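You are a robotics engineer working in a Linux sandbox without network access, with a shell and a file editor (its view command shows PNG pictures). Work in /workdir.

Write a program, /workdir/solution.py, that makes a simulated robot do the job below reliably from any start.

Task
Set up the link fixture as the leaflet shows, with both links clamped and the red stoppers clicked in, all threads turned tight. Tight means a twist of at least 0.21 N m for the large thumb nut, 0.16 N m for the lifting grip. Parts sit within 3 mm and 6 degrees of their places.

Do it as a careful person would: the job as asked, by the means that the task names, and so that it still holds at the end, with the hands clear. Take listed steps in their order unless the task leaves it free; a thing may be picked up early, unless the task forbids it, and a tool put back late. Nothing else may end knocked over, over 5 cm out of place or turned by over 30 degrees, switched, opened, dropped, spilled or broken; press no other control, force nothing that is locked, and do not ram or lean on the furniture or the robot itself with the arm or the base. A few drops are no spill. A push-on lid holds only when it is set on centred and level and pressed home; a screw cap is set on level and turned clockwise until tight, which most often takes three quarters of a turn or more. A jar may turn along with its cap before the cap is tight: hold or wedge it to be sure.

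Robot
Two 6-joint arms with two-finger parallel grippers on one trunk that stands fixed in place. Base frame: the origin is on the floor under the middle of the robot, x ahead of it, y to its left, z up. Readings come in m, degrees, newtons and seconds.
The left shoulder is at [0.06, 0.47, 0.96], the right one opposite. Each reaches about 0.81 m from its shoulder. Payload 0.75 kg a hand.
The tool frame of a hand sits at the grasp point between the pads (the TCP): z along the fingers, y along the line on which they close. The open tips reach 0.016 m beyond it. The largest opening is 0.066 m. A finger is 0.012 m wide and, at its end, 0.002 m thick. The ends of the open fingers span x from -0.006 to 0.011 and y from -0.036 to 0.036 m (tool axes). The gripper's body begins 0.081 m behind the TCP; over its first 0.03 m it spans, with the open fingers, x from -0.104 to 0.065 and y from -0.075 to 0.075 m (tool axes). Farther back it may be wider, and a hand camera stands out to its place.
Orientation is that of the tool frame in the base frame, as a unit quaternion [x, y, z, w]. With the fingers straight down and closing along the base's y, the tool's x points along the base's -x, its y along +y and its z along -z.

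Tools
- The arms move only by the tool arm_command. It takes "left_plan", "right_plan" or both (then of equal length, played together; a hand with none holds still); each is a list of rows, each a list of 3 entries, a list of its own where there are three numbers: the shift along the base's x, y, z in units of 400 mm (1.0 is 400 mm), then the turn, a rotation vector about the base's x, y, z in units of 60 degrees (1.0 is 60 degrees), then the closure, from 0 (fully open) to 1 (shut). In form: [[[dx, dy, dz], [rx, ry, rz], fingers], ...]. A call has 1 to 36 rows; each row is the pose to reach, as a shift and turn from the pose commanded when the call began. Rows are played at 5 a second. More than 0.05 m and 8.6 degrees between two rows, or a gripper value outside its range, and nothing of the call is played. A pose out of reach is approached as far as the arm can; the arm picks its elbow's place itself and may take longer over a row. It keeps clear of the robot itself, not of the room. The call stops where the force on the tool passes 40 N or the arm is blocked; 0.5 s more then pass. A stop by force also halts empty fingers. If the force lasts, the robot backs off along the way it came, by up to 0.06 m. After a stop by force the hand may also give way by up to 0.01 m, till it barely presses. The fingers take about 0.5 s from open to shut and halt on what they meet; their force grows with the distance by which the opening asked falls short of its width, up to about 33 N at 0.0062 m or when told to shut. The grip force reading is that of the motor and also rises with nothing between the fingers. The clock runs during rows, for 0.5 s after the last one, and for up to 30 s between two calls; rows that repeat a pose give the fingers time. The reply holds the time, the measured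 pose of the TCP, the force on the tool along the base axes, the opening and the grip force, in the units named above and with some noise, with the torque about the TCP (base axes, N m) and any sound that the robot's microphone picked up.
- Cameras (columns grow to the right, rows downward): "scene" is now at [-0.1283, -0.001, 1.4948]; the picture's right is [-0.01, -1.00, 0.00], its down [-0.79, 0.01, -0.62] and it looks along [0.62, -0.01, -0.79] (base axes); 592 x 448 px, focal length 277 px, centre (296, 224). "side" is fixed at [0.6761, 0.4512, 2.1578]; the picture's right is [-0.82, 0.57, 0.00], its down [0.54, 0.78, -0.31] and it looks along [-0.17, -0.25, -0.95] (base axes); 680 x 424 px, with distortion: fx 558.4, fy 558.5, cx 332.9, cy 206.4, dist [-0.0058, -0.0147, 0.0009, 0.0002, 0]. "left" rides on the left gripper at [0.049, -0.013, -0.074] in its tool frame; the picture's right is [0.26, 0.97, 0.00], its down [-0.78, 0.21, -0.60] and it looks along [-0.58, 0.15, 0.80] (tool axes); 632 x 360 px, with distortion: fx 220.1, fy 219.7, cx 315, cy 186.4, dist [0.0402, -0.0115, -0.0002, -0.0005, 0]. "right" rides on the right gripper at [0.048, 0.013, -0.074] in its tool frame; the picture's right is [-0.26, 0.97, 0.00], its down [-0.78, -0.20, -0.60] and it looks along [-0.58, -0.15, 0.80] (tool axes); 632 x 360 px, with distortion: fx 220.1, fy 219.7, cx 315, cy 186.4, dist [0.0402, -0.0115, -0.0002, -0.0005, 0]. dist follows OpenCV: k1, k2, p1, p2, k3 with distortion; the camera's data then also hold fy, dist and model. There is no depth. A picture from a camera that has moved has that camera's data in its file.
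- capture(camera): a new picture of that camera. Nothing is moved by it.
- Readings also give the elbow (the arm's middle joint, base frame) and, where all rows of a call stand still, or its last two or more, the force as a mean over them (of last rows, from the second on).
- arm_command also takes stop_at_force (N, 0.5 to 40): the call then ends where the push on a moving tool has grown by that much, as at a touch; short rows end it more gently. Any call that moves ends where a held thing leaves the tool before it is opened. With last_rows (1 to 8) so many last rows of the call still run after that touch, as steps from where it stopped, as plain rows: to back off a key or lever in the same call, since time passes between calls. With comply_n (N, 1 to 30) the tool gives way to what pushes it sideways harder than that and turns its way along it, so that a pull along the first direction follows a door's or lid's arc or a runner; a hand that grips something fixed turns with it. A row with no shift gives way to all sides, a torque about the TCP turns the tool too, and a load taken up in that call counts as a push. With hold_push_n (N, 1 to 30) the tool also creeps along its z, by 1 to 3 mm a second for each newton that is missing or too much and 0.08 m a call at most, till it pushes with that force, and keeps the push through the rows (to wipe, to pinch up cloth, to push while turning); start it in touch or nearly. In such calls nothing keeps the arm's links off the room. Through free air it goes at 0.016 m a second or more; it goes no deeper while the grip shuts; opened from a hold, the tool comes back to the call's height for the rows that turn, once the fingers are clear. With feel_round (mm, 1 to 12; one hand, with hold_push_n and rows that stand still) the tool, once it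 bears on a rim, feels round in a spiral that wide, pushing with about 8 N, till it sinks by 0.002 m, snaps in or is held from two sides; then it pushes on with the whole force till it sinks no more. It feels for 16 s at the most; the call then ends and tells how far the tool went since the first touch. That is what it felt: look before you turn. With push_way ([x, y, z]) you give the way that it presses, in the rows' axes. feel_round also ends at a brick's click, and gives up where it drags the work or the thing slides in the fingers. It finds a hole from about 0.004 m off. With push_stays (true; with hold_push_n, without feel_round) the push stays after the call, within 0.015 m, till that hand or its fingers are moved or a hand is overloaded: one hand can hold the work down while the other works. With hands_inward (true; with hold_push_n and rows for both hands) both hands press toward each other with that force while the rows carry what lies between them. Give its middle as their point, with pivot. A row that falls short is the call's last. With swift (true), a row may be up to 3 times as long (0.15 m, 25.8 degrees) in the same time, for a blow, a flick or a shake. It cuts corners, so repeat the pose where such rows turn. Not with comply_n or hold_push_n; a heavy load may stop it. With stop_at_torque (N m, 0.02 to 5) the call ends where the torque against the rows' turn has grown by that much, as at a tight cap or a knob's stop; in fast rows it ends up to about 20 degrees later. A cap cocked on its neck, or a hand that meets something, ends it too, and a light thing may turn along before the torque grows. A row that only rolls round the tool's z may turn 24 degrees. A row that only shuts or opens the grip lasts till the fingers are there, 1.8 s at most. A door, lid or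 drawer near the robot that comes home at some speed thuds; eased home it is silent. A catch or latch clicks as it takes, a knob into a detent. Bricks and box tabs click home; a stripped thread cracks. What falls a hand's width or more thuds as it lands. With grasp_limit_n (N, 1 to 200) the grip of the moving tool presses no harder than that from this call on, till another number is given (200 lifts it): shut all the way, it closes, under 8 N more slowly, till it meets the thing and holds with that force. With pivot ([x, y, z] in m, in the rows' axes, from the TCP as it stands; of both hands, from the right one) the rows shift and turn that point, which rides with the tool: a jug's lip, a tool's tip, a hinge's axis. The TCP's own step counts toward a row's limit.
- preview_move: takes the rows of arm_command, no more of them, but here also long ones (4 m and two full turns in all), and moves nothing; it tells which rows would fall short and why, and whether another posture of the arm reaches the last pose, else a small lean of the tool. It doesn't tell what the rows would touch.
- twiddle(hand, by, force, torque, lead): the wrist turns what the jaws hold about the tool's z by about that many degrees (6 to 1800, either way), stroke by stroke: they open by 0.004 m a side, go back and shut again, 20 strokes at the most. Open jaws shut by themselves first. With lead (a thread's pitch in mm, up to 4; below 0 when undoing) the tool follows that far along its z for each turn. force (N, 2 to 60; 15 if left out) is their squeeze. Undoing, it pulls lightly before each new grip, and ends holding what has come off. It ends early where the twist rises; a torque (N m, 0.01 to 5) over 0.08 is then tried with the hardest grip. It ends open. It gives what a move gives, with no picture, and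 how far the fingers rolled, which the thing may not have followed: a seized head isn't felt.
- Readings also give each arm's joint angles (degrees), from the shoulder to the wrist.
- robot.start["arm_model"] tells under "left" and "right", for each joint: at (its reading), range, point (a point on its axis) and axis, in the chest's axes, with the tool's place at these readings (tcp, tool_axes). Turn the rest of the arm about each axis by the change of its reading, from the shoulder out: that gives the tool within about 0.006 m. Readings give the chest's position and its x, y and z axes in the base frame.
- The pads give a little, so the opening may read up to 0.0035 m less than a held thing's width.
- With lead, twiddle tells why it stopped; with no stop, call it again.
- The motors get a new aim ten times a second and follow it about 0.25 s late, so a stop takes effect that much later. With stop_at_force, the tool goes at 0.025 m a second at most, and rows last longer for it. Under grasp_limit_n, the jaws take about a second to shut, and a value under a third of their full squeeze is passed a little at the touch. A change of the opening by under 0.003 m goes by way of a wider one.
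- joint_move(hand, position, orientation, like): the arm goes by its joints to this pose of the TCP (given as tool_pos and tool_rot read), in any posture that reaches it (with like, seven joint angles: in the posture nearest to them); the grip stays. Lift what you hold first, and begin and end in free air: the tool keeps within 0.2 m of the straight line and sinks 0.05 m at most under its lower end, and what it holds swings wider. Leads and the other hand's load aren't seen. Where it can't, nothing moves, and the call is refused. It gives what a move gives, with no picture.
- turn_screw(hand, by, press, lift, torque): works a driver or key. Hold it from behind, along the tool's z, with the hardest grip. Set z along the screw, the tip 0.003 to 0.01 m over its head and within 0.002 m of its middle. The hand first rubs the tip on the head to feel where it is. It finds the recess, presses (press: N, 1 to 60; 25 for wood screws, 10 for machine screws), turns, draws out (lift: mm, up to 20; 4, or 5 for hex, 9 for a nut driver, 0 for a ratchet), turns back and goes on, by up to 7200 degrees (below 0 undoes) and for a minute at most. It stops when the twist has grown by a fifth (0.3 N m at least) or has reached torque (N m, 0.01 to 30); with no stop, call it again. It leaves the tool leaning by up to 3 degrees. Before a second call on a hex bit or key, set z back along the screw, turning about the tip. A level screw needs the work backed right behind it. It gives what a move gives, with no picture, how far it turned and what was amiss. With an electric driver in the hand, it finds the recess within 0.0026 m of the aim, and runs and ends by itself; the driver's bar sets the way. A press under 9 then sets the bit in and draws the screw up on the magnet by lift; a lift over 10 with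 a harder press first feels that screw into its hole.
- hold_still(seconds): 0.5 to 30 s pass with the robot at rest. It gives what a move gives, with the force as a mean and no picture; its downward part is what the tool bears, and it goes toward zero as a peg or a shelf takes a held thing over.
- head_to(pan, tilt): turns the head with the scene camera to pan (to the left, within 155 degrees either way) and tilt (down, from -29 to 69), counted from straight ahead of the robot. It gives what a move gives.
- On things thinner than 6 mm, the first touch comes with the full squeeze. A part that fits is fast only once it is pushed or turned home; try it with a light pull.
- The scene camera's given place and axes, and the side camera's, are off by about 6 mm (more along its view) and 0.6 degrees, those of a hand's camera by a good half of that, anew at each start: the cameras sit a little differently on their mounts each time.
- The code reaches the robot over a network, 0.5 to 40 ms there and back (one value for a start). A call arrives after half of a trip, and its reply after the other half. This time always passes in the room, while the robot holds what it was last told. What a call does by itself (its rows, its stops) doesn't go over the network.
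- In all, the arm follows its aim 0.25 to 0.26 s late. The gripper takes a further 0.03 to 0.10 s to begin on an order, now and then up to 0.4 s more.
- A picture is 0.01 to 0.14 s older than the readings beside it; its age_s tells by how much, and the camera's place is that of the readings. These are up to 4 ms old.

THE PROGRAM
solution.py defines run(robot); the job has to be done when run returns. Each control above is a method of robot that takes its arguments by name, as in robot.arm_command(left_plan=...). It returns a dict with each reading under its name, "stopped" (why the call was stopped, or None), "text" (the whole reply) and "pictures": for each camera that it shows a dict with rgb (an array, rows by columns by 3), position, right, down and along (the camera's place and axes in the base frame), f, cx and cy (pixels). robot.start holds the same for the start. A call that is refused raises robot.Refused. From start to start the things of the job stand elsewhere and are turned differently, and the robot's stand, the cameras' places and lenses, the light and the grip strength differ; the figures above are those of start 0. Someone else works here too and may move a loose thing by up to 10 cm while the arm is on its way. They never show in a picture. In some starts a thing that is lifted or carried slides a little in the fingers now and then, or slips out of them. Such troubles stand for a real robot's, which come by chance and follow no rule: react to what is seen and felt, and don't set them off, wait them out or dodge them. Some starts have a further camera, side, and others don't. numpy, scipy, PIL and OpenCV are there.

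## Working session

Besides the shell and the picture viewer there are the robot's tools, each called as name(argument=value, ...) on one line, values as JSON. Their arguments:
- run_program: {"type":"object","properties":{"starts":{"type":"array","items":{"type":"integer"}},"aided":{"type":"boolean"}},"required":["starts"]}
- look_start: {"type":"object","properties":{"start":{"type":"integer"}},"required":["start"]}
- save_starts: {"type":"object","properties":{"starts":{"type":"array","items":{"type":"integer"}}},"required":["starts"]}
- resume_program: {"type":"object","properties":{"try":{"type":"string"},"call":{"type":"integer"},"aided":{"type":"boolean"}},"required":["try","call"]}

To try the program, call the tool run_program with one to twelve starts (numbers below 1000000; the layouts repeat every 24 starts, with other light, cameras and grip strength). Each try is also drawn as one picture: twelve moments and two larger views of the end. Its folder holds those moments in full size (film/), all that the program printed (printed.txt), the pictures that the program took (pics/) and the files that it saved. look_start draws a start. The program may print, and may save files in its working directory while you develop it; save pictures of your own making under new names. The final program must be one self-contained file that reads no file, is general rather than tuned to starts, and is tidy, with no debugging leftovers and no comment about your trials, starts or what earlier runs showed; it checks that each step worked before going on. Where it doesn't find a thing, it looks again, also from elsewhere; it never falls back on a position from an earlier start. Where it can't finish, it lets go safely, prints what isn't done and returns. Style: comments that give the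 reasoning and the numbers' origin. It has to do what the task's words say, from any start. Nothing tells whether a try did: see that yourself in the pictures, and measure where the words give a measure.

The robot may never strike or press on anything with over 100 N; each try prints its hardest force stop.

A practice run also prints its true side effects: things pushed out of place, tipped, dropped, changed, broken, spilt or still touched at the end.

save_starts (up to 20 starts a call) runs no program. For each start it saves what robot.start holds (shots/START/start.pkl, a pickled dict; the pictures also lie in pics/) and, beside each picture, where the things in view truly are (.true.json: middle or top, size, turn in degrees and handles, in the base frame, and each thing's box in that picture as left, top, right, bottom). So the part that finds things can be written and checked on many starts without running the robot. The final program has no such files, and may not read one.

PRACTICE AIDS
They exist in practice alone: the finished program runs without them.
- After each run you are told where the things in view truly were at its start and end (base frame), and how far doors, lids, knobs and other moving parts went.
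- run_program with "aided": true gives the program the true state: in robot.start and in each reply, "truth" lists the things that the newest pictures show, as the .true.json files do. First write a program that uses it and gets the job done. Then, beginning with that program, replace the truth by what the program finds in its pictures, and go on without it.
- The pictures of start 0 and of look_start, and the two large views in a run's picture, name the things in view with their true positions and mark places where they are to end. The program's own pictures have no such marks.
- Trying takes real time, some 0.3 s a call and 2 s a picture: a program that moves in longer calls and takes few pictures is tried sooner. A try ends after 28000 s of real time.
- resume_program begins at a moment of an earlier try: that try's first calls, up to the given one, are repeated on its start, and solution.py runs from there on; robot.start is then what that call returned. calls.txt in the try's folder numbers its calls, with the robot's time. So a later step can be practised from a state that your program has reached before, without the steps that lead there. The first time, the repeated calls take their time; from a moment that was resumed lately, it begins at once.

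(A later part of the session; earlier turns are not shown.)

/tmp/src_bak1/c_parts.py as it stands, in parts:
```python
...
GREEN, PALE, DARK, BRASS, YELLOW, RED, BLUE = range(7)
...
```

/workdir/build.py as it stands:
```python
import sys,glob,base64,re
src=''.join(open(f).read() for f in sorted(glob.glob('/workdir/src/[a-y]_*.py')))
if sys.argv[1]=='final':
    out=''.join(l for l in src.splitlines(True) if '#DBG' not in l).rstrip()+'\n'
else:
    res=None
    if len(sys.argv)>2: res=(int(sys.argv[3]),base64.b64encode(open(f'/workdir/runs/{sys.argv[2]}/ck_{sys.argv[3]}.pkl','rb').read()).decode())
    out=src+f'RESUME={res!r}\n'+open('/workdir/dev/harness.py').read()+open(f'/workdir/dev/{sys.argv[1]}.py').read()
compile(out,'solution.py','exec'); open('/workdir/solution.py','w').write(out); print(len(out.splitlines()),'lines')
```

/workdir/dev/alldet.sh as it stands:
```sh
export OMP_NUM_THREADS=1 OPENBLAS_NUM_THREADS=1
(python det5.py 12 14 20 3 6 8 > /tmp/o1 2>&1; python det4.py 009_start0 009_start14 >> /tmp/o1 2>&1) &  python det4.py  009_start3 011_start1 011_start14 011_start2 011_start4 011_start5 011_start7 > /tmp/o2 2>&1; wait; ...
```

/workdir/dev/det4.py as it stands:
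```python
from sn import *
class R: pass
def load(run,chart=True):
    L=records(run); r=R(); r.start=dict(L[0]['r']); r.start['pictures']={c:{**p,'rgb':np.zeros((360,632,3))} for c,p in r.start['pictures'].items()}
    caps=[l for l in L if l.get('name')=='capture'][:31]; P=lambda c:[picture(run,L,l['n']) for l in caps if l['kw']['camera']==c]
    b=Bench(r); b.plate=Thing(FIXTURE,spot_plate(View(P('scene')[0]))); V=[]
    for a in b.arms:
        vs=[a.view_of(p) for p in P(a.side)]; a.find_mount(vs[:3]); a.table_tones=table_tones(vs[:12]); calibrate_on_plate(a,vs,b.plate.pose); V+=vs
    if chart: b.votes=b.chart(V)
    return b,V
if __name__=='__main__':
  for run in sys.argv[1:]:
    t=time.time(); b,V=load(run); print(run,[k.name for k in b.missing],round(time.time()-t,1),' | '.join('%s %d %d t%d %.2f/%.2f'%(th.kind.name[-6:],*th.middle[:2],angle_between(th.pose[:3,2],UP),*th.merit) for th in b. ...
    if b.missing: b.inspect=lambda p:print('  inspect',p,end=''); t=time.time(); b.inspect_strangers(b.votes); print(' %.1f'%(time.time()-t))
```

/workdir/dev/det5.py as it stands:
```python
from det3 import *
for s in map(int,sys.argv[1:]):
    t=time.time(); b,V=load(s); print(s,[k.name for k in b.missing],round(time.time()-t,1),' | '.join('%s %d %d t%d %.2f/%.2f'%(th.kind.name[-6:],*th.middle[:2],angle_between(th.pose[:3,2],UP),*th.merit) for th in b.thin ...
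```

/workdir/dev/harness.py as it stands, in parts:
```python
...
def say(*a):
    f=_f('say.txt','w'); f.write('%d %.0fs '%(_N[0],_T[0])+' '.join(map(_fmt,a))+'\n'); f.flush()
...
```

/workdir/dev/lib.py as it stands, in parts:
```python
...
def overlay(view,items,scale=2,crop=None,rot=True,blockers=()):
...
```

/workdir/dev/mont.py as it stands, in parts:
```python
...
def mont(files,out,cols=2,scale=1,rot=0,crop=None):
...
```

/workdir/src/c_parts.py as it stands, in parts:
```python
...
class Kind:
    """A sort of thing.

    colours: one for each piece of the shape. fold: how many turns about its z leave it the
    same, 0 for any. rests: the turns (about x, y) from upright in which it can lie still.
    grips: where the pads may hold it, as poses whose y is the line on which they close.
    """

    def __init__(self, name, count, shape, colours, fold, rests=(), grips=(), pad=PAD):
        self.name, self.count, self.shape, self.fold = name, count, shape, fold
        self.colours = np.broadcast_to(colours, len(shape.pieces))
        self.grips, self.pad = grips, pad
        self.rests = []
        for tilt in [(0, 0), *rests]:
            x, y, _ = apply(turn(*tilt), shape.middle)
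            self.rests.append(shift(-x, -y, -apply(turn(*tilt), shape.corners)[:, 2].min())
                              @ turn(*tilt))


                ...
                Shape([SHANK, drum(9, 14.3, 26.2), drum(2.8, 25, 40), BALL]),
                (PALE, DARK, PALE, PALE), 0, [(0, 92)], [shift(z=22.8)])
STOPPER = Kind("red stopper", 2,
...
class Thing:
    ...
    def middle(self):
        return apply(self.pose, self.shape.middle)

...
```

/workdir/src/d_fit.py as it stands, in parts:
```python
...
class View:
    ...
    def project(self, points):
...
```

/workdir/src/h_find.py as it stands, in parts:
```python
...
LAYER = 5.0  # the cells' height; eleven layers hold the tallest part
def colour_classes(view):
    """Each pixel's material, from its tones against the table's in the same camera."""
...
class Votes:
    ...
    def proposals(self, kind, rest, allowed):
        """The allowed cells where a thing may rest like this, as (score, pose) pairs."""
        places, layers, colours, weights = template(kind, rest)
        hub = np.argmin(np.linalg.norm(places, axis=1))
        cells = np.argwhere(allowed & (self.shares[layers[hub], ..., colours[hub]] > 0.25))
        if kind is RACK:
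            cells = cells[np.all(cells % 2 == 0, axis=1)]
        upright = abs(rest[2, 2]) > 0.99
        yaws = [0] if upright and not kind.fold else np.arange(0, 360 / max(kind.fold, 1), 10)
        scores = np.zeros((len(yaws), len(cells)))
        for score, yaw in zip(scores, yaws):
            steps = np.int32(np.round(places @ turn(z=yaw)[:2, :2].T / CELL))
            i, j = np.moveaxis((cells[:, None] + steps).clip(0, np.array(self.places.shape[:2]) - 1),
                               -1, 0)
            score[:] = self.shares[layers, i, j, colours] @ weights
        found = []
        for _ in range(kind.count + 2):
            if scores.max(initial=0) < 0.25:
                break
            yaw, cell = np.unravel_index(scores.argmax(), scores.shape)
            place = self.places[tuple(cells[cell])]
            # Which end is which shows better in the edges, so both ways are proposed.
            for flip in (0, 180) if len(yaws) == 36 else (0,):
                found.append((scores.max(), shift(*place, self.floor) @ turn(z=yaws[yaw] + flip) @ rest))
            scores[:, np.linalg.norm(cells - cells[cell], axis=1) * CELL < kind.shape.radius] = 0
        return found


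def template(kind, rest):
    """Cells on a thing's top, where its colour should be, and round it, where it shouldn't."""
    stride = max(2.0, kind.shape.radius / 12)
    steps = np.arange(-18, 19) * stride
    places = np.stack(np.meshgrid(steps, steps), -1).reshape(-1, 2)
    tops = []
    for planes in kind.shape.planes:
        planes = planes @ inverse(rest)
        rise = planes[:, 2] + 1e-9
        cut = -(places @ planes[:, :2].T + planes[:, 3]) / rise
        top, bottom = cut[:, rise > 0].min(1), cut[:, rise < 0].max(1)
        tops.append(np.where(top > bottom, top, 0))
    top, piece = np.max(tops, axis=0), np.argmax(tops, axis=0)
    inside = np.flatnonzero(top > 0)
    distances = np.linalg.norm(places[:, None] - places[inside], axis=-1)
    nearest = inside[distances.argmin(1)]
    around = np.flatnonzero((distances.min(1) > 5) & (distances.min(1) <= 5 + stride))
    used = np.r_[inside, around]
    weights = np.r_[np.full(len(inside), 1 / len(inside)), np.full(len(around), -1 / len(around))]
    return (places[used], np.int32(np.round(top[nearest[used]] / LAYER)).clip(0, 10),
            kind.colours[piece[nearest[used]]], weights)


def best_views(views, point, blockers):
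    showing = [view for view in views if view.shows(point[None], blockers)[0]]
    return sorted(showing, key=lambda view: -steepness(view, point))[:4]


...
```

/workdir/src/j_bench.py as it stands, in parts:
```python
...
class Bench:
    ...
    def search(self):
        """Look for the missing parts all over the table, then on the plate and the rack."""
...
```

```bash
cd /workdir && export OMP_NUM_THREADS=1 OPENBLAS_NUM_THREADS=1; python - <<'E'
p='src/c_parts.py'; s=open(p).read()
s=s.replace("(PALE, DARK, PALE, PALE), 0","PALE, 0")
s=s.replace("""    colours: one for each piece of the shape. fold: how many turns about its z leave it the
    same, 0 for any. rests: the turns (about x, y) from upright in which it can lie still.
    grips: where the pads may hold it, as poses whose y is the line on which they close.
""","""    fold: how many turns about its z leave it the same, 0 for any.
    rests: the turns (about x, y) from upright in which it can lie still.
    grips: where the pads may hold it, as poses whose y is the line on which they close.
""")
s=s.replace("shape, colours, fold, rests","shape, colour, fold, rests").replace("""        self.colours = np.broadcast_to(colours, len(shape.pieces))
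        self.grips, self.pad = grips, pad""","""        self.colour, self.grips, self.pad = colour, grips, pad""")
open(p,'w').write(s)
p='src/h_find.py'; s=open(p).read()
s=s.replace("places, layers, colours, weights = template(kind, rest)","places, layers, weights = template(kind, rest)\n        shares = self.shares[..., kind.colour]")
s=s.replace("(self.shares[layers[hub], ..., colours[hub]] > 0.25)","(shares[layers[hub]] > 0.25)").replace("self.shares[layers, i, j, colours] @ weights","shares[layers, i, j] @ weights")
s=s.replace("top, piece = np.max(tops, axis=0), np.argmax(tops, axis=0)","top = np.max(tops, axis=0)")
s=s.replace("""    return (places[used], np.int32(np.round(top[nearest[used]] / LAYER)).clip(0, 10),
            kind.colours[piece[nearest[used]]], weights)""","""    return places[used], np.int32(np.round(top[nearest[used]] / LAYER)).clip(0, 10), weights""")
s=s.replace("        for _ in range(kind.count + 2):\n","        for _ in range(kind.count + 5):  # other things of its colour may score as well\n")
open(p,'w').write(s)
E
cd dev; cat > t2.py <<'E'
from det4 import *
b,V=load('011_start2')
print([(t.kind.name[-5:],*t.middle[:2].round().tolist()) for t in b.things])
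ims=[]
for p in ((841,358),(289,-65),(628,140)):
    p=np.r_[p,750.]; v=best_views(V,p,[])[0]; c=v.project(p); ims.append(overlay(v,[],2,np.r_[c-60,c+60]))
b,V=load('009_start3');p=np.r_[433,7,750.]
for v in best_views(V,p,[])[:2]:
    c=v.project(p); ims.append(overlay(v,[],2,np.r_[c-60,c+60])); v.rgb=np.array([(0,120,0),(200,200,200),(0,0,0),(255,255,0),(255,0,0),(0,0,255)])[colour_classes(v)]; ims.append(overlay(v,[],2,np.r_[c-60,c+60]))
mont(ims,'/workdir/pics/a.png',cols=4)
E
rm ../pics/a.png; python t2.py; grep survey ../runs/011_start2/say.txt
```

```text
[('plate', 496.0, 69.0), ('aflet', 797.0, 127.0), ('wall', 600.0, 799.0), ('rack', 515.0, 354.0), ('link', 317.0, 438.0), ('strap', 365.0, -111.0), ('link', 364.0, 301.0), ('strap', 606.0, -154.0), ('b nut', 705.0, -254.0), ('asher', 447.0, -234.0), ('asher', 444.0, -178.0), ('stand', 446.0, -206.0), ('block', 328.0, 67.0), ('opper', 505.0, 477.0), ('b nut', 312.0, -205.0), (' post', 646.0, 324.0), ('opper', 609.0, 142.0), ('l pin', 383.0, 370.0), ('g pin', 405.0, 450.0), (' post', 387.0, 237.0), ('g pin', 375.0, 134.0), (' grip', 540.0, -238.0), ('g pin', 642.0, 204.0), ('g pin', 469.0, 256.0), (' grip', 291.0, -62.0)]
69 102s survey 20 [10, 9] [495.6 69.0 763.0]
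```

View /workdir/pics/a.png

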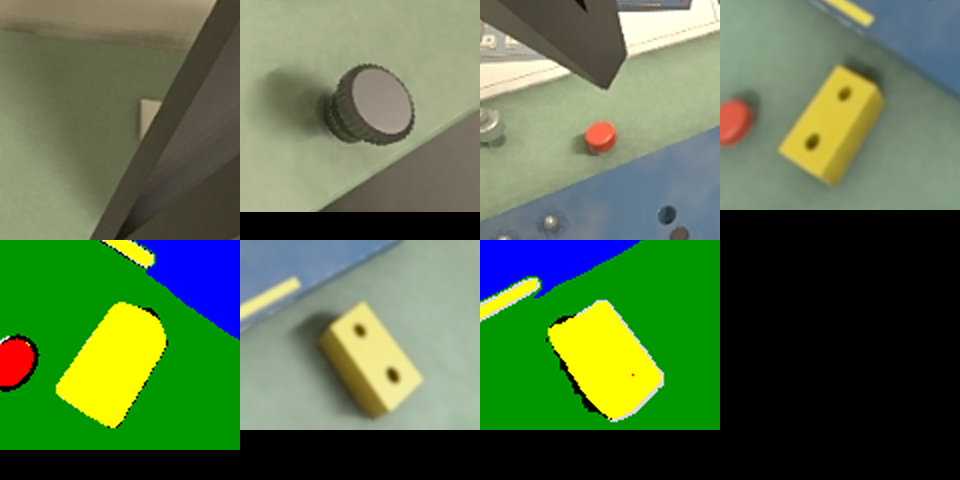

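```bash
cd /workdir/dev && bash alldet.sh; cd .. && python build.py exp12
```

```text
12 [] 18.9 strap 671 -157 t0 1.56/1.48 | l post 527 483 t89 1.24/1.17
14 [] 19.1 
20 [] 17.8 l post 691 263 t89 1.30/1.24 |  block 380 -164 t0 0.93/0.85
3 ['datum ball pin'] 17.6 
6 [] 19.3 strap 405 -184 t0 1.33/1.24 | ng pin 569 208 t89 1.22/1.17
8 [] 18.4 topper 413 263 t179 1.52/1.10
009_start0 [] 20.8 
009_start14 [] 18.8 
009_start3 [] 20.2 
011_start1 [] 20.6 
011_start14 [] 19.4 
011_start2 [] 21.0 
011_start4 [] 23.1 
011_start5 [] 20.9 
011_start7 [] 19.0 
1752 lines
```

run_program(starts=[0,3,5,6,14,20])

```text
start 0: the program ran to its end; ended at 579 s after 381 calls; force stops 0; side effects: none; picture: runs/012_start0/film.png
truly, at the start (base frame, m): locating pin middle [0.348, 0.277, 0.758], turned -37.0 degrees; locating pin middle [0.63, 0.438, 0.758], turned -116.0 degrees; locating pin middle [0.441, 0.415, 0.758], turned 56.0 degrees; locating pin middle [0.437, 0.166, 0.758], turned 56.0 degrees; heel post middle [0.464, 0.362, 0.766], turned 22.0 degrees; heel post middle [0.388, 0.092, 0.766], turned 90.0 degrees; datum ball pin middle [0.352, 0.038, 0.765], turned -39.0 degrees; setting block middle [0.442, -0.359, 0.752], turned 158.0 degrees; milled link middle [0.532, 0.508, 0.748], turned -14.0 degrees; fixture strap middle [0.361, -0.051, 0.746], turned 23.0 degrees; thick washer middle [0.389, -0.19, 0.758], turned -89.0 degrees; milled link middle [0.73, 0.36, 0.748], turned -77.0 degrees; fixture strap middle [0.597, -0.308, 0.746], turned 161.0 degrees; thick washer middle [0.39, -0.246, 0.758], turned -89.0 degrees; chip stopper middle [0.706, 0.166, 0.749], turned 132.0 degrees; chip stopper middle [0.442, -0.054, 0.749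], turned -8.0 degrees
truly, at the end (base frame, m): locating pin middle [0.507, 0.099, 0.767], turned -38.0 degrees; locating pin middle [0.507, -0.005, 0.767], turned -152.0 degrees; locating pin middle [0.507, -0.059, 0.767], turned 56.0 degrees; locating pin middle [0.507, 0.045, 0.767], turned 49.0 degrees; heel post middle [0.588, 0.072, 0.775], turned 66.0 degrees; heel post middle [0.588, -0.032, 0.775], turned 33.0 degrees; datum ball pin middle [0.608, -0.102, 0.774], turned -79.0 degrees; setting block middle [0.608, 0.138, 0.775], turned -91.0 degrees; milled link middle [0.507, -0.033, 0.783], turned -90.0 degrees; fixture strap middle [0.361, -0.051, 0.746], turned 23.0 degrees; thick washer middle [0.389, -0.19, 0.758], turned -89.0 degrees; milled link middle [0.73, 0.36, 0.748], turned -77.0 degrees; fixture strap middle [0.597, -0.308, 0.746], turned 161.0 degrees; thick washer middle [0.39, -0.246, 0.758], turned -89.0 degrees; chip stopper middle [0.492, 0.147, 0.766], turned 97.0 degrees; chip stopper middle [0.492, -0.107, 0.766], turned -21.0 degrees

start 3: the program ran to its end; ended at 1206 s after 744 calls; force stops 0; side effects: none; picture: runs/012_start3/film.png
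truly, at the start (base frame, m): locating pin middle [0.389, 0.199, 0.758], turned -53.0 degrees; locating pin middle [0.441, 0.29, 0.758], turned -28.0 degrees; locating pin middle [0.386, 0.1, 0.758], turned 8.0 degrees; locating pin middle [0.429, 0.216, 0.758], turned -122.0 degrees; heel post middle [0.756, 0.317, 0.766], turned 165.0 degrees; heel post middle [0.676, 0.467, 0.766], turned -102.0 degrees; datum ball pin middle [0.422, 0.144, 0.765], turned 49.0 degrees; setting block middle [0.43, -0.007, 0.752], turned 5.0 degrees; milled link middle [0.414, 0.433, 0.748], turned 129.0 degrees; fixture strap middle [0.613, -0.155, 0.746], turned 106.0 degrees; thick washer middle [0.398, -0.137, 0.758], turned -93.0 degrees; milled link middle [0.504, 0.526, 0.748], turned -157.0 degrees; fixture strap middle [0.476, -0.282, 0.746], turned -69.0 degrees; thick washer middle [0.394, -0.192, 0.758], turned -93.0 degrees; chip stopper middle [0.347, 0.268, 0.749], turned -53.0 degrees; chip stopper middle [0.405, 0.041, 0.749], turned -69.0 degrees
truly, at the end (base frame, m): locating pin middle [0.505, 0.044, 0.767], turned -52.0 degrees; locating pin middle [0.507, 0.149, 0.767], turned -48.0 degrees; locating pin middle [0.506, 0.095, 0.767], turned 11.0 degrees; locating pin middle [0.504, -0.01, 0.767], turned -111.0 degrees; heel post middle [0.587, 0.12, 0.775], turned -176.0 degrees; heel post middle [0.585, 0.016, 0.775], turned -99.0 degrees; datum ball pin middle [0.604, -0.054, 0.774], turned 23.0 degrees; setting block middle [0.608, 0.186, 0.775], turned 88.0 degrees; milled link middle [0.505, 0.017, 0.783], turned 89.0 degrees; fixture strap middle [0.546, 0.017, 0.797], turned -91.0 degrees; thick washer middle [0.396, -0.141, 0.758], turned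 -92.0 degrees; milled link middle [0.507, 0.122, 0.783], turned 89.0 degrees; fixture strap middle [0.548, 0.12, 0.797], turned -91.0 degrees; chip stopper middle [0.493, 0.197, 0.766], turned -50.0 degrees; chip stopper middle [0.488, -0.057, 0.766], turned -89.0 degrees; large thumb nut middle [0.579, -0.448, 0.748], turned -177.0 degrees

start 5: the program ran to its end; ended at 235 s after 142 calls; force stops 0; side effects: none; picture: runs/012_start5/film.png
truly, at the start (base frame, m): locating pin middle [0.464, 0.408, 0.758], turned 62.0 degrees; locating pin middle [0.428, 0.211, 0.758], turned -8.0 degrees; locating pin middle [0.438, 0.078, 0.758], turned 91.0 degrees; locating pin middle [0.639, 0.195, 0.758], turned 114.0 degrees; heel post middle [0.462, 0.341, 0.766], turned 128.0 degrees; heel post middle [0.493, 0.503, 0.766], turned 47.0 degrees; datum ball pin middle [0.429, 0.118, 0.765], turned -179.0 degrees; setting block middle [0.502, -0.339, 0.752], turned -59.0 degrees; milled link middle [0.37, -0.032, 0.748], turned 11.0 degrees; fixture strap middle [0.557, -0.451, 0.746], turned 103.0 degrees; thick washer middle [0.533, -0.205, 0.758], turned -85.0 degrees; milled link middle [0.373, 0.209, 0.748], turned -107.0 degrees; fixture strap middle [0.393, -0.28, 0.746], turned -132.0 degrees; thick washer middle [0.537, -0.261, 0.758], turned -85.0 degrees; chip stopper middle [0.49, 0.204, 0.749], turned 107.0 degrees; chip stopper middle [0.432, 0.16, 0.749], turned -142.0 degrees
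truly, at the end (base frame, m): locating pin middle [0.507, 0.045, 0.767], turned 24.0 degrees; locating pin middle [0.507, -0.059, 0.767], turned 12.0 degrees; locating pin middle [0.507, -0.005, 0.767], turned 94.0 degrees; locating pin middle [0.722, 0.239, 0.749], turned 114.0 degrees; heel post middle [0.462, 0.341, 0.766], turned 128.0 degrees; heel post middle [0.493, 0.503, 0.766], turned 47.0 degrees; datum ball pin middle [0.429, 0.118, 0.765], turned -179.0 degrees; setting block middle [0.502, -0.339, 0.752], turned -59.0 degrees; milled link middle [0.37, -0.032, 0.748], turned 11.0 degrees; fixture strap middle [0.557, -0.451, 0.746], turned 103.0 degrees; thick washer middle [0.533, -0.205, 0.758], turned -85.0 degrees; milled link middle [0.373, 0.209, 0.748], turned -107.0 degrees; fixture strap middle [0.393, -0.28, 0.746], turned -132.0 degrees; thick washer middle [0.537, -0.261, 0.758], turned -85.0 degrees; chip stopper middle [0.49, 0.204, 0.749], turned 107.0 degrees; chip stopper middle [0.432, 0.16, 0.749], turned -142.0 degrees

start 6: the program ran to its end; ended at 756 s after 457 calls; force stops 0; side effects: none; picture: runs/012_start6/film.png
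truly, at the start (base frame, m): locating pin middle [0.358, 0.368, 0.758], turned 81.0 degrees; locating pin middle [0.689, 0.437, 0.758], turned -108.0 degrees; locating pin middle [0.437, 0.334, 0.758], turned -66.0 degrees; locating pin middle [0.555, 0.204, 0.749], turned 9.0 degrees; heel post middle [0.351, 0.089, 0.766], turned -35.0 degrees; heel post middle [0.402, 0.035, 0.766], turned -35.0 degrees; datum ball pin middle [0.674, 0.1, 0.765], turned 44.0 degrees; setting block middle [0.431, -0.278, 0.752], turned 26.0 degrees; milled link middle [0.41, 0.228, 0.748], turned 76.0 degrees; fixture strap middle [0.397, -0.191, 0.746], turned -80.0 degrees; thick washer middle [0.493, -0.201, 0.758], turned -91.0 degrees; milled link middle [0.424, 0.436, 0.748], turned 1.0 degrees; fixture strap middle [0.579, -0.29, 0.746], turned -131.0 degrees; thick washer middle [0.492, -0.257, 0.758], turned -91.0 degrees; chip stopper middle [0.39, 0.307, 0.749], turned 119.0 degrees; chip stopper middle [0.616, 0.205, 0.749], turned 58.0 degrees
truly, at the end (base frame, m): locating pin middle [0.5, -0.06, 0.767], turned -34.0 degrees; locating pin middle [0.502, -0.006, 0.767], turned -161.0 degrees; locating pin middle [0.504, 0.043, 0.767], turned -92.0 degrees; locating pin middle [0.506, 0.097, 0.767], turned -75.0 degrees; heel post middle [0.582, -0.036, 0.775], turned -80.0 degrees; heel post middle [0.612, -0.018, 0.773], turned -80.0 degrees; datum ball pin middle [0.674, 0.1, 0.765], turned 44.0 degrees; setting block middle [0.431, -0.278, 0.752], turned 26.0 degrees; milled link middle [0.41, 0.228, 0.748], turned 76.0 degrees; fixture strap middle [0.397, -0.191, 0.746], turned -80.0 degrees; thick washer middle [0.493, -0.201, 0.758], turned -91.0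 degrees; milled link middle [0.424, 0.436, 0.748], turned 1.0 degrees; fixture strap middle [0.579, -0.29, 0.746], turned -131.0 degrees; thick washer middle [0.492, -0.257, 0.758], turned -91.0 degrees; chip stopper middle [0.39, 0.307, 0.749], turned 119.0 degrees; chip stopper middle [0.616, 0.205, 0.749], turned 58.0 degrees

start 14: the program ran to its end; ended at 556 s after 351 calls; force stops 0; side effects: fx stop1 is still touched; picture: runs/012_start14/film.png
truly, at the start (base frame, m): locating pin middle [0.47, 0.432, 0.758], turned 120.0 degrees; locating pin middle [0.687, 0.113, 0.758], turned 13.0 degrees; locating pin middle [0.46, 0.299, 0.758], turned -170.0 degrees; locating pin middle [0.681, 0.071, 0.758], turned 16.0 degrees; heel post middle [0.63, 0.204, 0.766], turned 100.0 degrees; heel post middle [0.416, -0.011, 0.766], turned 51.0 degrees; datum ball pin middle [0.691, 0.197, 0.765], turned 102.0 degrees; setting block middle [0.517, -0.343, 0.752], turned 73.0 degrees; milled link middle [0.394, 0.425, 0.748], turned -152.0 degrees; fixture strap middle [0.374, 0.047, 0.746], turned 94.0 degrees; thick washer middle [0.471, -0.181, 0.758], turned -77.0 degrees; milled link middle [0.411, 0.23, 0.748], turned -48.0 degrees; fixture strap middle [0.585, -0.25, 0.746], turned 20.0 degrees; thick washer middle [0.484, -0.235, 0.758], turned -77.0 degrees; chip stopper middle [0.394, 0.35, 0.749], turned -6.0 degrees; chip stopper middle [0.589, 0.21, 0.749], turned 1.0 degrees
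truly, at the end (base frame, m): locating pin middle [0.507, 0.045, 0.767], turned 82.0 degrees; locating pin middle [0.507, -0.059, 0.767], turned -1.0 degrees; locating pin middle [0.507, -0.005, 0.767], turned -176.0 degrees; locating pin middle [0.507, 0.099, 0.767], turned 64.0 degrees; heel post middle [0.588, 0.072, 0.775], turned 115.0 degrees; heel post middle [0.588, -0.032, 0.775], turned 28.0 degrees; datum ball pin middle [0.608, -0.102, 0.774], turned 55.0 degrees; setting block middle [0.608, 0.138, 0.775], turned 89.0 degrees; milled link middle [0.394, 0.425, 0.748], turned -152.0 degrees; fixture strap middle [0.374, 0.047, 0.746], turned 94.0 degrees; thick washer middle [0.471, -0.181, 0.758], turned -77.0 degrees; milled link middle [0.411, 0.23, 0.748], turned -48.0 degrees; fixture strap middle [0.585, -0.25, 0.746], turned 20.0 degrees; thick washer middle [0.484, -0.235, 0.758], turned -77.0 degrees; chip stopper middle [0.492, -0.107, 0.766], turned -61.0 degrees; chip stopper middle [0.523, 0.246, 0.769], turned 14.0 degrees

start 20: the program ran to its end; ended at 1684 s after 1044 calls; force stops 0; side effects: none; picture: runs/012_start20/film.png
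truly, at the start (base frame, m): locating pin middle [0.608, 0.479, 0.758], turned 95.0 degrees; locating pin middle [0.354, 0.324, 0.758], turned 25.0 degrees; locating pin middle [0.471, 0.26, 0.758], turned -105.0 degrees; locating pin middle [0.514, 0.214, 0.758], turned -63.0 degrees; heel post middle [0.7, 0.275, 0.75], turned 90.0 degrees; heel post middle [0.426, 0.203, 0.766], turned 19.0 degrees; datum ball pin middle [0.71, 0.135, 0.765], turned -128.0 degrees; setting block middle [0.397, -0.149, 0.752], turned 57.0 degrees; milled link middle [0.416, 0.04, 0.748], turned -64.0 degrees; fixture strap middle [0.631, -0.257, 0.746], turned 120.0 degrees; thick washer middle [0.526, -0.239, 0.758], turned -85.0 degrees; milled link middle [0.447, 0.368, 0.748], turned 64.0 degrees; fixture strap middle [0.396, -0.236, 0.746], turned 143.0 degrees; thick washer middle [0.53, -0.294, 0.758], turned -85.0 degrees; chip stopper middle [0.694, 0.358, 0.749], turned 152.0 degrees; chip stopper middle [0.336, 0.229, 0.749], turned 101.0 degrees
truly, at the end (base frame, m): locating pin middle [0.506, -0.005, 0.767], turned 44.0 degrees; locating pin middle [0.507, 0.099, 0.767], turned 11.0 degrees; locating pin middle [0.506, 0.045, 0.767], turned -115.0 degrees; locating pin middle [0.505, -0.059, 0.767], turned -28.0 degrees; heel post middle [0.587, 0.071, 0.775], turned 48.0 degrees; heel post middle [0.586, -0.032, 0.775], turned -44.0 degrees; datum ball pin middle [0.71, 0.135, 0.765], turned -128.0 degrees; setting block middle [0.608, 0.137, 0.775], turned 89.0 degrees; milled link middle [0.506, -0.033, 0.783], turned -91.0 degrees; fixture strap middle [0.549, 0.071, 0.797], turned -90.0 degrees; thick washer middle [0.548, -0.033, 0.805], turned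 -96.0 degrees; milled link middle [0.507, 0.071, 0.783], turned -91.0 degrees; fixture strap middle [0.547, -0.031, 0.797], turned -91.0 degrees; thick washer middle [0.549, 0.071, 0.805], turned -113.0 degrees; chip stopper middle [0.699, 0.273, 0.749], turned -176.0 degrees; chip stopper middle [0.49, -0.107, 0.766], turned 44.0 degrees
```

```bash
cd /workdir; cat > dev/brief.py <<'E'
import sys,re
# brief.py run [all] : one line per grasp; only troubled ones unless 'all'
for run in [a for a in sys.argv[1:] if a!='all']:
    print('#',run); blocks=[[]]
    for l in open(f'/workdir/runs/{run}/say.txt'):
        if ' == ' in l: blocks.append([])
        blocks[-1].append(l.rstrip())
    for b in blocks:
        out=[]; bad=False
        for l in b:
            w=l.split(' ',3)
            if len(w)<3 or not w[0].isdigit(): out.append(l[:150]); continue
            tag=w[2]; rest=w[3] if len(w)>3 else ''
            if tag=='==': out.append(w[0]+' '+re.sub(r" mm on the plate|at x |[(),']",'',rest))
            elif tag in('probe','lowered'): out.append(tag[0]+rest[:-1]); bad|=tag=='probe' and float(rest)>-2.5
            elif tag in('TROUBLE','GAVEUP','CRASH','SLID','REFUSED','gone','inspect','found','NOTE'): out.append(f'|{w[0]} {tag} {rest[:90]}'); bad=True
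            elif tag=='TEXT':
                m=re.search(r"heard[^']*",rest)
                if m: out.append('|'+w[0]+' '+m.group(0)[:30])
        if out and (bad or 'all' in sys.argv): print(' '.join(out))
E
python dev/brief.py 012_start0 012_start5 012_start6 012_start14 012_start3 012_start20
```

```text
# 012_start0
69 locating pin -43 y -25 2.73 [left 25] [630.6 426.6 758.7] p-0.4 p-3.8 l-0.1
142 heel post 38 y -52 4.01 [right 35] [388.6 81.1 765.5] p-0.1 p-1.4 p-3.6 l0.6
263 red stopper -58 y 127 4.82 [left 40] [706.3 154.4 749.1] |274 SLID 0.47 0.67 p-0.5 p0.8 p0.1 p0.6 p-0.0 p0.5 p0.6 |308 TROUBLE the red stopper at x -58, y 127 mm on the plate wouldn't go in |324 inspect [712.7 152.6] ['red stopper'] |324 found red stopper [711.3 152.8 748.4] 0.15 [1.6 1.3]
363 link -43 y -52 3.43 [right 20] [407.0 4.2 746.4] p-4.0 l0.2 |381 GAVEUP no grasp reaches the link
# 012_start5
69 locating pin -43 y -25 2.74 [left 20] [438.2 67.6 759.5] p-0.5 p-4.6 l-0.3
108 locating pin -43 y -79 3.35 [left 30] [639.0 185.5 757.7] |117 TROUBLE stopped in row 8 (left hand): the held thing left the tool; the commanded p |125 inspect [622.1 138.9] ['locating pin'] |125 found locating pin [722.0 229.3 749.2] 89.83 [1.4 1.2]
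125 locating pin -43 y -79 3.86 [left 30] [427.5 200.0 758.3] p-4.8 l-0.6 |142 GAVEUP no grasp reaches the locating pin
# 012_start6
121 locating pin -43 y 79 11.84 [left 100 left 50] [565.9 209.5 749.1] |125 TROUBLE the locating pin isn't where it should be |133 inspect [565.5 209.3] ['locating pin'] |133 found locating pin [594.1 197.2 748.9] 89.96 [1.4 1.3]
133 locating pin -43 y 79 12.31 [left 110 left 50] [594.1 197.2 748.9] |150 TROUBLE the locating pin isn't where it should be |158 inspect [375.0 5.0] ['locating pin'] |158 found locating pin [378.7 -.23 748.4] 90.13 [1.3 1.2]
158 locating pin -43 y 79 8.29 [left 50] [378.7 -.23 748.4] p-1.0 p-6.3 l1.9
180 heel post 38 y -52 3.99 [right 35] [362.6 94.1 764.9] p-1.0 p-1.0 p-7.9 l3.7 p-8.2 l4.9 p3.4 p0.0 p0.0 |224 TROUBLE the heel post at x 38, y -52 mm on the plate wouldn't go in |226 SLID 0.32 0.58 |241 inspect [362.8 95.1] ['heel post'] |241 found heel post [360.7 94.6 765.7] 0.61 [1.4 .00]
241 heel post 38 y -52 3.99 [right 35] [360.7 94.6 765.7] p3.2 p3.3 p1.1 |266 SLID 0.46 0.65 p3.3 p0.1 |276 SLID 0.34 0.54 p2.3 p2.4 |285 TROUBLE the heel post at x 38, y -52 mm on the plate wouldn't go in |303 inspect [361.6 92.6] ['heel post'] |303 found heel post [361.5 91.4 765.3] 0.50 [1.4 .00]
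303 heel post 38 y -52 3.99 [right 35] [361.5 91.4 765.3] p3.5 p3.5 p-9.3 l1.4 |330 TROUBLE the heel post at x 38, y -52 mm on the plate sits too high |338 inspect [598.7 -26.9] ['heel post']
338 heel post 38 y -52 4.08 [right 35] [413.3 40.0 764.1] p29.7 p30.3 p10.4 |362 SLID 0.08 0.29 p-7.2 l-1.7 |369 TROUBLE the heel post at x 38, y -52 mm on the plate isn't to be seen in its place |377 inspect [598.7 -26.9] ['heel post', 'heel post'] |377 found heel post [623.3 -15.1 773.2] 89.89 [1.0 1.0]
377 heel post 38 y -52 15.02 [right 130 right 50] [623.3 -15.1 773.2] |379 TROUBLE the heel post isn't where it should be |387 inspect [623.3 -15.1] ['heel post', 'heel post'] |387 found heel post [627.8 -13.2 772.5] 90.24 [1.0 1.0]
387 heel post 38 y -52 10.87 [right -45] [627.8 -13.2 772.5] |389 TROUBLE the heel post isn't where it should be |397 inspect [627.8 -13.2] ['heel post', 'heel post'] |397 found heel post [625.6 -14.2 773.6] 90.13 [1.0 1.0]
397 heel post 38 y -52 10.31 [right -45] [625.6 -14.2 773.6] |399 TROUBLE the heel post isn't where it should be |407 inspect [625.6 -14.2] ['heel post', 'heel post'] |407 found heel post [627.0 -13.6 772.8] 90.22 [1.0 1.0]
407 heel post 38 y -52 10.92 [right -45] [627.0 -13.6 772.8] |409 TROUBLE the heel post isn't where it should be |417 inspect [627.0 -13.6] ['heel post', 'heel post'] |417 found heel post [622.5 -15.7 773.2] 89.70 [1.0 1.0]
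417 heel post 38 y -52 15.01 [right 130 right 50] [622.5 -15.7 773.2] |419 TROUBLE the heel post isn't where it should be |427 inspect [622.5 -15.7] ['heel post', 'heel post'] |427 found heel post [626.6 -13.7 773.1] 90.18 [1.0 1.0]
427 heel post 38 y -52 10.71 [right -45] [626.6 -13.7 773.1] |429 TROUBLE the heel post isn't where it should be |437 inspect [626.6 -13.7] ['heel post', 'heel post'] |437 found heel post [626.1 -14.3 773.4] 90.28 [1.1 1.0]
437 heel post 38 y -52 10.83 [right -45] [626.1 -14.3 773.4] |439 TROUBLE the heel post isn't where it should be |447 inspect [626.1 -14.3] ['heel post', 'heel post'] |447 found heel post [626.4 -14.0 773.2] 90.16 [1.0 1.0]
447 heel post 38 y -52 10.27 [right -45] [626.4 -14.0 773.2] |449 TROUBLE the heel post isn't where it should be |457 inspect [626.4 -14.0] ['heel post', 'heel post'] |457 found heel post [627.1 -13.7 773.1] 90.21 [1.1 1.0] |457 GAVEUP twelve grasps didn't get the heel post at x 38, y -52 mm on the plate in
# 012_start14
69 locating pin -43 y -25 2.92 [left 20] [474.6 302.5 758.5] p-1.7 p-1.9 p-5.2 l1.9
96 locating pin -43 y 25 2.51 [left 15] [484.2 435.5 758.2] p-2.4 p-4.1 l-0.6
117 locating pin -43 y -79 4.44 [left 40] [702.3 117.6 758.2] p0.4 p-4.3 l1.3
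226 datum ball pin 58 y -122 6.11 [left 30 right 25] [705.9 201.2 766.2] |236 SLID 0.16 0.71
301 red stopper -58 y 127 2.75 [left 10] [603.0 214.3 749.4] |312 SLID 0.62 0.82 p1.6 p1.2 p-2.2 p2.4 p-2.1 p-0.4 p2.5 |347 TROUBLE the red stopper at x -58, y 127 mm on the plate wouldn't go in |351 GAVEUP a pose was out of reach
# 012_start3
69 locating pin -43 y -25 2.54 [left 15] [389.1 209.3 757.9] p-1.8 p-4.2 l-0.6
108 locating pin -43 y -79 3.06 [left 25] [429.3 226.8 758.1] p-1.6 p-2.4 |127 SLID 0.51 0.66 p-4.4 l-0.3
168 heel post 38 y 52 4.46 [left 40] [755.8 328.2 765.6] p0.0 p0.1 p-5.3 l0.9
211 datum ball pin 58 y -122 3.89 [right 35] [422.0 153.8 766.0] p-1.5 p-1.4 p-2.6 l3.1 p-4.7 l3.6 p-0.0 p-1.4 p0.2 |255 TROUBLE the datum ball pin at x 58, y -122 mm on the plate wouldn't go in |272 inspect [421.7 152.2] ['datum ball pin'] |272 found datum ball pin [420.9 150.9 765.6] 0.17 [1.5 .00]
389 strap 0 y -52 4.41 [left 35] [390.9 4.6 746.1] p-0.4 p-7.6 l-0.2
428 strap 0 y 52 2.91 [left 15] [388.4 5.6 747.0] |439 SLID 0.48 0.73 p-1.7 p-5.3 l-0.4
451 washer 0 y -52 3.54 [left 35] [397.4 -125.9 758.2] p-2.1 p-2.2 |470 SLID 0.33 0.80 p-2.5 l17.7 p-2.4 |480 SLID 0.28 0.69 p-1.8 p-2.0 p-0.6 |494 TROUBLE the washer at x 0, y -52 mm on the plate wouldn't go in |511 inspect [396.7 -130.9] ['washer']
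511 washer 0 y -52 4.17 [right 30] [394.1 -181.8 758.3] p-1.5 p-2.0 p-7.5 l7.8 |596 inspect [643.0 193.0] ['washer'] |602 inspect [862.0 241.0] ['washer'] |608 inspect [706.0 193.0] ['washer'] |614 inspect [322.0 406.0] ['washer'] |620 inspect [322.0 425.5] ['washer'] |627 inspect [319.0 -227.0] ['washer'] |627 found washer [402.7 -123.8 750.6] 0.14 [1.1 .00]
627 washer 0 y 52 5.52 [left 35] [402.7 -123.8 750.6] |632 TROUBLE the washer isn't where it should be |641 inspect [397.4 -122.6] ['washer'] |700 inspect [644.5 193.0] ['washer'] |706 inspect [862.0 241.0] ['washer'] |712 inspect [706.0 193.0] ['washer'] |718 inspect [322.0 416.5] ['washer'] |725 inspect [322.0 -356.0] ['washer'] |731 inspect [322.0 -347.0] ['washer'] |738 inspect [550.0 80.5] ['washer'] |744 inspect [569.8 365.5] ['washer'] |744 GAVEUP no washer was found
# 012_start20
154 heel post 38 y -52 3.75 [right 35] [362.1 139.5 764.5] p-0.2 p-0.3 p-8.2 l2.7
215 setting block 58 y 118 5.37 [left 40] [379.7 -162.0 752.7] |217 TROUBLE the setting block isn't where it should be |226 inspect [379.7 -162.0] ['setting block'] |226 found setting block [389.6 -160.7 752.5] 0.43 [1.5 1.4]
242 setting block 58 y 118 3.03 [left 25] [359.5 5.0 752.0] p-5.8 l0.4 |260 GAVEUP no grasp reaches the datum ball pin
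260 red stopper -58 y -127 4.54 [left 40] [687.6 347.4 748.5] |264 TROUBLE the red stopper isn't where it should be |272 inspect [688.9 348.2] ['red stopper'] |272 found red stopper [692.6 263.4 748.7] 89.89 [1.5 1.2]
288 red stopper -58 y -127 2.54 [right 15] [345.4 5.1 747.2] p-4.3 |308 heard: snap |312 GAVEUP no grasp reaches the red stopper
348 strap 0 y -52 7.20 [right -20] [389.6 -246.6 744.6] p-1.6 p-7.6 l-1.1
405 washer 0 y -52 2.87 [right 25] [518.4 -250.0 760.0] p-2.4 p-2.3 p-5.2 l7.8
432 washer 0 y 52 5.24 [right 40] [522.9 -305.9 759.8] p-0.8 p-2.0 p-1.7 p-7.8 l7.9
926 lifting grip 0 y 127 2.50 [left 15] [360.2 4.5 764.2] p-2.3 p-5.4 l4.7
```

```bash
cd /workdir && ls runs/012_start20/film; python - <<'E'
from PIL import Image
im=Image.open('/workdir/runs/012_start20/film.png'); print(im.size)
E
awk '$1>=466' runs/012_start20/say.txt | grep -v " miss \| refit \| held \| plate " | cut -c1-150 | head -70
```

```text
00_0s.png
01_45s.png
02_94s.png
03_154s.png
04_252s.png
05_391s.png
06_604s.png
07_786s.png
08_967s.png
09_1131s.png
10_1397s.png
11_1684s.png
(1280, 1000)
469 736s closed 28.40 30.00 [.36 -.32 -.92]
475 745s probe -5.33
476 746s lowered 6.27
480 749s seated 0.83 [.70 -.21 6.5 .10 1.2 .24]
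480 749s sweep 30 13
484 760s stroke 6.46 [-1.7 -.35 1.6] [-7.5 -7.2 2.4] 0.04
490 770s stroke 6.13 [-1.2 -.45 2.0] [-4.2 -6.5 .80] 0.07
496 781s stroke 5.79 [-.92 -.80 2.9] [-3.9 -4.5 2.0] 0.09
502 790s stroke 5.46 [-1.4 -.28 2.9] [-9.3 -8.8 4.8] 0.03
508 802s stroke 5.13 [-.35 -.52 3.9] [-6.4 -8.3 3.2] 0.08
514 812s stroke 4.79 [-1.3 -.55 .55] [-7.0 -8.2 1.8] 0.06
520 824s stroke 4.46 [-1.0 -.55 2.3] [-5.4 -6.8 2.9] 0.08
526 834s stroke 4.13 [-.81 -.87 .26] [-4.7 -4.3 1.5] 0.06
532 845s stroke 3.79 [-1.6 -.57 .15] [-4.0 -5.6 1.5] 0.05
538 856s stroke 3.46 [-.87 -.63 .23] [-6.3 -8.1 2.1] 0.05
544 866s stroke 3.13 [-1.4 -.62 -.90] [-5.0 -5.4 2.0] 0.05
550 876s stroke 2.79 [-1.4 -.90 -1.4] [-3.6 -5.8 1.9] 0.11
556 886s stroke 2.46 [-.87 -.95 -.77] [-5.4 -6.2 2.3] 0.03
562 896s stroke 2.13 [-1.0 -.85 -2.1] [-5.5 -5.5 1.5] 0.05
568 906s stroke 1.79 [-.19 -1.1 2.0] [-7.5 -7.7 5.2] 0.07
574 916s stroke 1.46 [-1.1 -.73 .31] [-5.3 -4.9 5.1] 0.06
580 925s stroke 1.13 [-1.7 -1.0 -1.9] [-6.6 -7.9 2.8] 0.07
586 936s stroke 0.79 [-.70 -.89 -1.6] [-4.6 -6.4 3.4] 0.09
592 946s stroke 0.46 [-1.5 -1.1 -3.9] [-4.8 -6.9 1.4] 0.10
598 956s stroke 0.13 [-1.0 -.75 -.87] [-7.9 -7.3 5.2] 0.06
604 966s stroke -0.21 [-1.3 -1.0 -3.9] [-8.2 -7.6 3.2] 0.07
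610 976s stroke -0.54 [-1.9 -.93 -4.1] [-6.5 -6.7 3.1] 0.08
616 987s TEXT stopped in row 10 (right hand): the torque grew by the amount asked; the commanded pose is now the measured one ['stopped in row 10 (rig
616 987s snug -0.87 -0.26 28.50
620 990s seated 0.84 [1.3 -.64 -1.7 .22 .65 .20]
624 998s tight 3 -2.72 0.07 [.53 .50 -.36] 28.50 21.80
625 999s tight 6 -5.63 0.13 [.68 .77 -.55] 28.70 21.80
626 1000s tight 9 -8.57 0.20 [.79 .59 -.77] 28.70 22.00
627 1001s tight 12 -11.20 0.20 [1.0 .70 -1.0] 28.70 21.60
628 1002s tight 15 -14.04 0.21 [1.3 .68 -.86] 28.70 22.20
629 1003s tight 18 -17.10 0.24 [1.2 .44 -.82] 28.70 21.90
630 1004s tight 21 -19.86 0.28 [1.1 .13 -.95] 28.70 22.00
631 1005s tight 24 -23.15 0.27 [.62 -.38 -.83] 28.40 22.30
632 1006s tight 27 -25.95 0.27 [.50 -.51 -.81] 28.40 21.90
633 1008s tight 30 -29.37 0.23 [.20 -1.1 -.94] 28.60 21.60
636 1010s seated 0.84 [.88 -.50 -1.2 .10 1.0 -.11]
642 1020s closed 29.00 30.00 [.18 .03 .08]
659 1049s closed 28.90 30.00 [.14 -.76 .78]
665 1057s probe -4.64
666 1058s lowered 6.08
670 1061s seated 0.87 [.82 .22 6.2 -.32 .93 .07]
670 1061s sweep 30 15
674 1073s stroke 6.21 [-2.0 -.05 7.6] [-9.5 5.3 4.6] 0.07
680 1084s stroke 5.82 [-1.9 1.2 5.6] [-8.5 5.3 2.9] 0.02
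686 1094s stroke 5.43 [-2.0 1.0 3.6] [-9.0 5.9 2.2] 0.07
692 1106s stroke 5.04 [-2.0 1.6 4.0] [-9.5 7.1 3.7] 0.04
698 1117s stroke 4.65 [-2.1 .70 2.7] [-6.8 4.8 2.8] 0.09
704 1127s stroke 4.27 [-1.8 1.3 2.5] [-8.4 6.6 2.8] 0.05
710 1138s stroke 3.88 [-1.9 1.8 .79] [-8.7 6.2 1.3] 0.08
716 1148s stroke 3.49 [-1.9 1.6 1.5] [-9.7 7.2 3.9] 0.03
722 1159s stroke 3.10 [-2.3 1.1 1.5] [-9.8 6.2 2.9] 0.06
728 1171s stroke 2.71 [-2.0 1.3 .69] [-8.6 6.4 3.2] 0.05
734 1181s stroke 2.32 [-2.1 1.5 -.14] [-9.4 6.0 2.2] 0.08
740 1192s stroke 1.93 [-2.1 1.0 1.7] [-9.1 6.1 4.0] 0.04
746 1203s stroke 1.54 [-2.2 1.4 -.49] [-8.8 5.2 3.4] 0.07
752 1215s stroke 1.15 [-2.1 1.2 .14] [-10.4 6.6 3.4] 0.09
758 1225s stroke 0.77 [-2.2 1.4 -1.4] [-8.0 5.7 1.7] 0.04
764 1235s stroke 0.38 [-2.4 1.3 -1.9] [-8.6 5.7 2.3] 0.04
770 1246s stroke -0.01 [-2.3 1.2 -2.5] [-7.9 5.5 1.4] 0.06
776 1257s stroke -0.40 [-2.4 1.2 -2.9] [-8.5 5.9 2.5] 0.04
782 1269s stroke -0.79 [-2.2 1.3 -1.4] [-8.7 6.8 3.0] 0.08
788 1277s TEXT stopped in row 5 (left hand): the torque grew by the amount asked; the commanded pose is now the measured one ['stopped in row 5 (left 
788 1277s snug -1.18 -0.08 29.60
792 1281s seated 0.83 [.61 .50 -1.2 -.68 .40 .16]
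796 1288s tight 3 -3.10 0.01 [.69 -.71 -.72] 28.60 21.20
```

```bash
cd /workdir; awk '$1>=796' runs/012_start20/say.txt | grep " tight \| snug \| seated \| sweep \| == " | cut -c1-100 | awk '{if($3=="tight") printf "%s:%s/%s ",$4,$5,$6; else print}'; python - <<'E'
from PIL import Image
im=Image.open('/workdir/runs/012_start20/film.png'); im.crop((0,520,1280,1000)).save('/workdir/pics/a.png')
E
```

```text
3:-3.10/0.01 6:-5.66/0.03 9:-8.31/0.16 12:-11.04/0.23 15:-14.18/0.19 18:-17.21/0.16 21:-20.03/0.19 24:-22.92/0.17 27:-26.05/0.19 30:-29.32/0.17 808 1300s seated 0.88 [.91 -.08 -1.0 -.17 .84 -.18]
808 1300s == lifting grip at x 0, y -127 mm on the plate 2.50 [('right', 15)] [364.2 -50.5 764.5]
826 1327s seated 0.60 [.32 -.21 4.1 -.10 .62 .13]
826 1327s sweep 15 18
890 1454s snug -0.59 -0.29 28.60
894 1458s seated 0.58 [.07 .17 -1.2 .30 .68 -.07]
3:-1.93/0.25 6:-4.54/0.29 9:-7.49/0.31 12:-10.72/0.29 15:-13.18/0.42 18:-15.62/0.48 21:-19.35/0.40 24:-21.90/0.44 27:-24.97/0.44 30:-28.41/0.40 910 1477s seated 0.57 [.29 -.02 -1.2 .41 .46 -.01]
910 1477s == lifting grip at x 0, y 127 mm on the plate 5.00 [('right', 15), ('left', 15)] [651.9 -3
926 1499s == lifting grip at x 0, y 127 mm on the plate 2.50 [('left', 15)] [360.2 4.5 764.2]
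948 1532s seated 0.56 [.40 .18 3.7 .19 1.0 -.05]
948 1532s sweep 5 20
1024 1662s snug -1.07 -0.24 28.10
1028 1665s seated 0.48 [.03 -.11 1.4 -.26 -.05 -.06]
3:-1.98/0.23 6:-4.79/0.25 9:-7.38/0.31 12:-10.59/0.32 15:-13.46/0.29 18:-16.11/0.46 21:-18.43/0.52 24:-21.97/0.47 27:-25.28/0.43 30:-28.29/0.39 1044 1684s seated 0.51 [-.03 -.11 -2.2 .19 1.4 .02]
```

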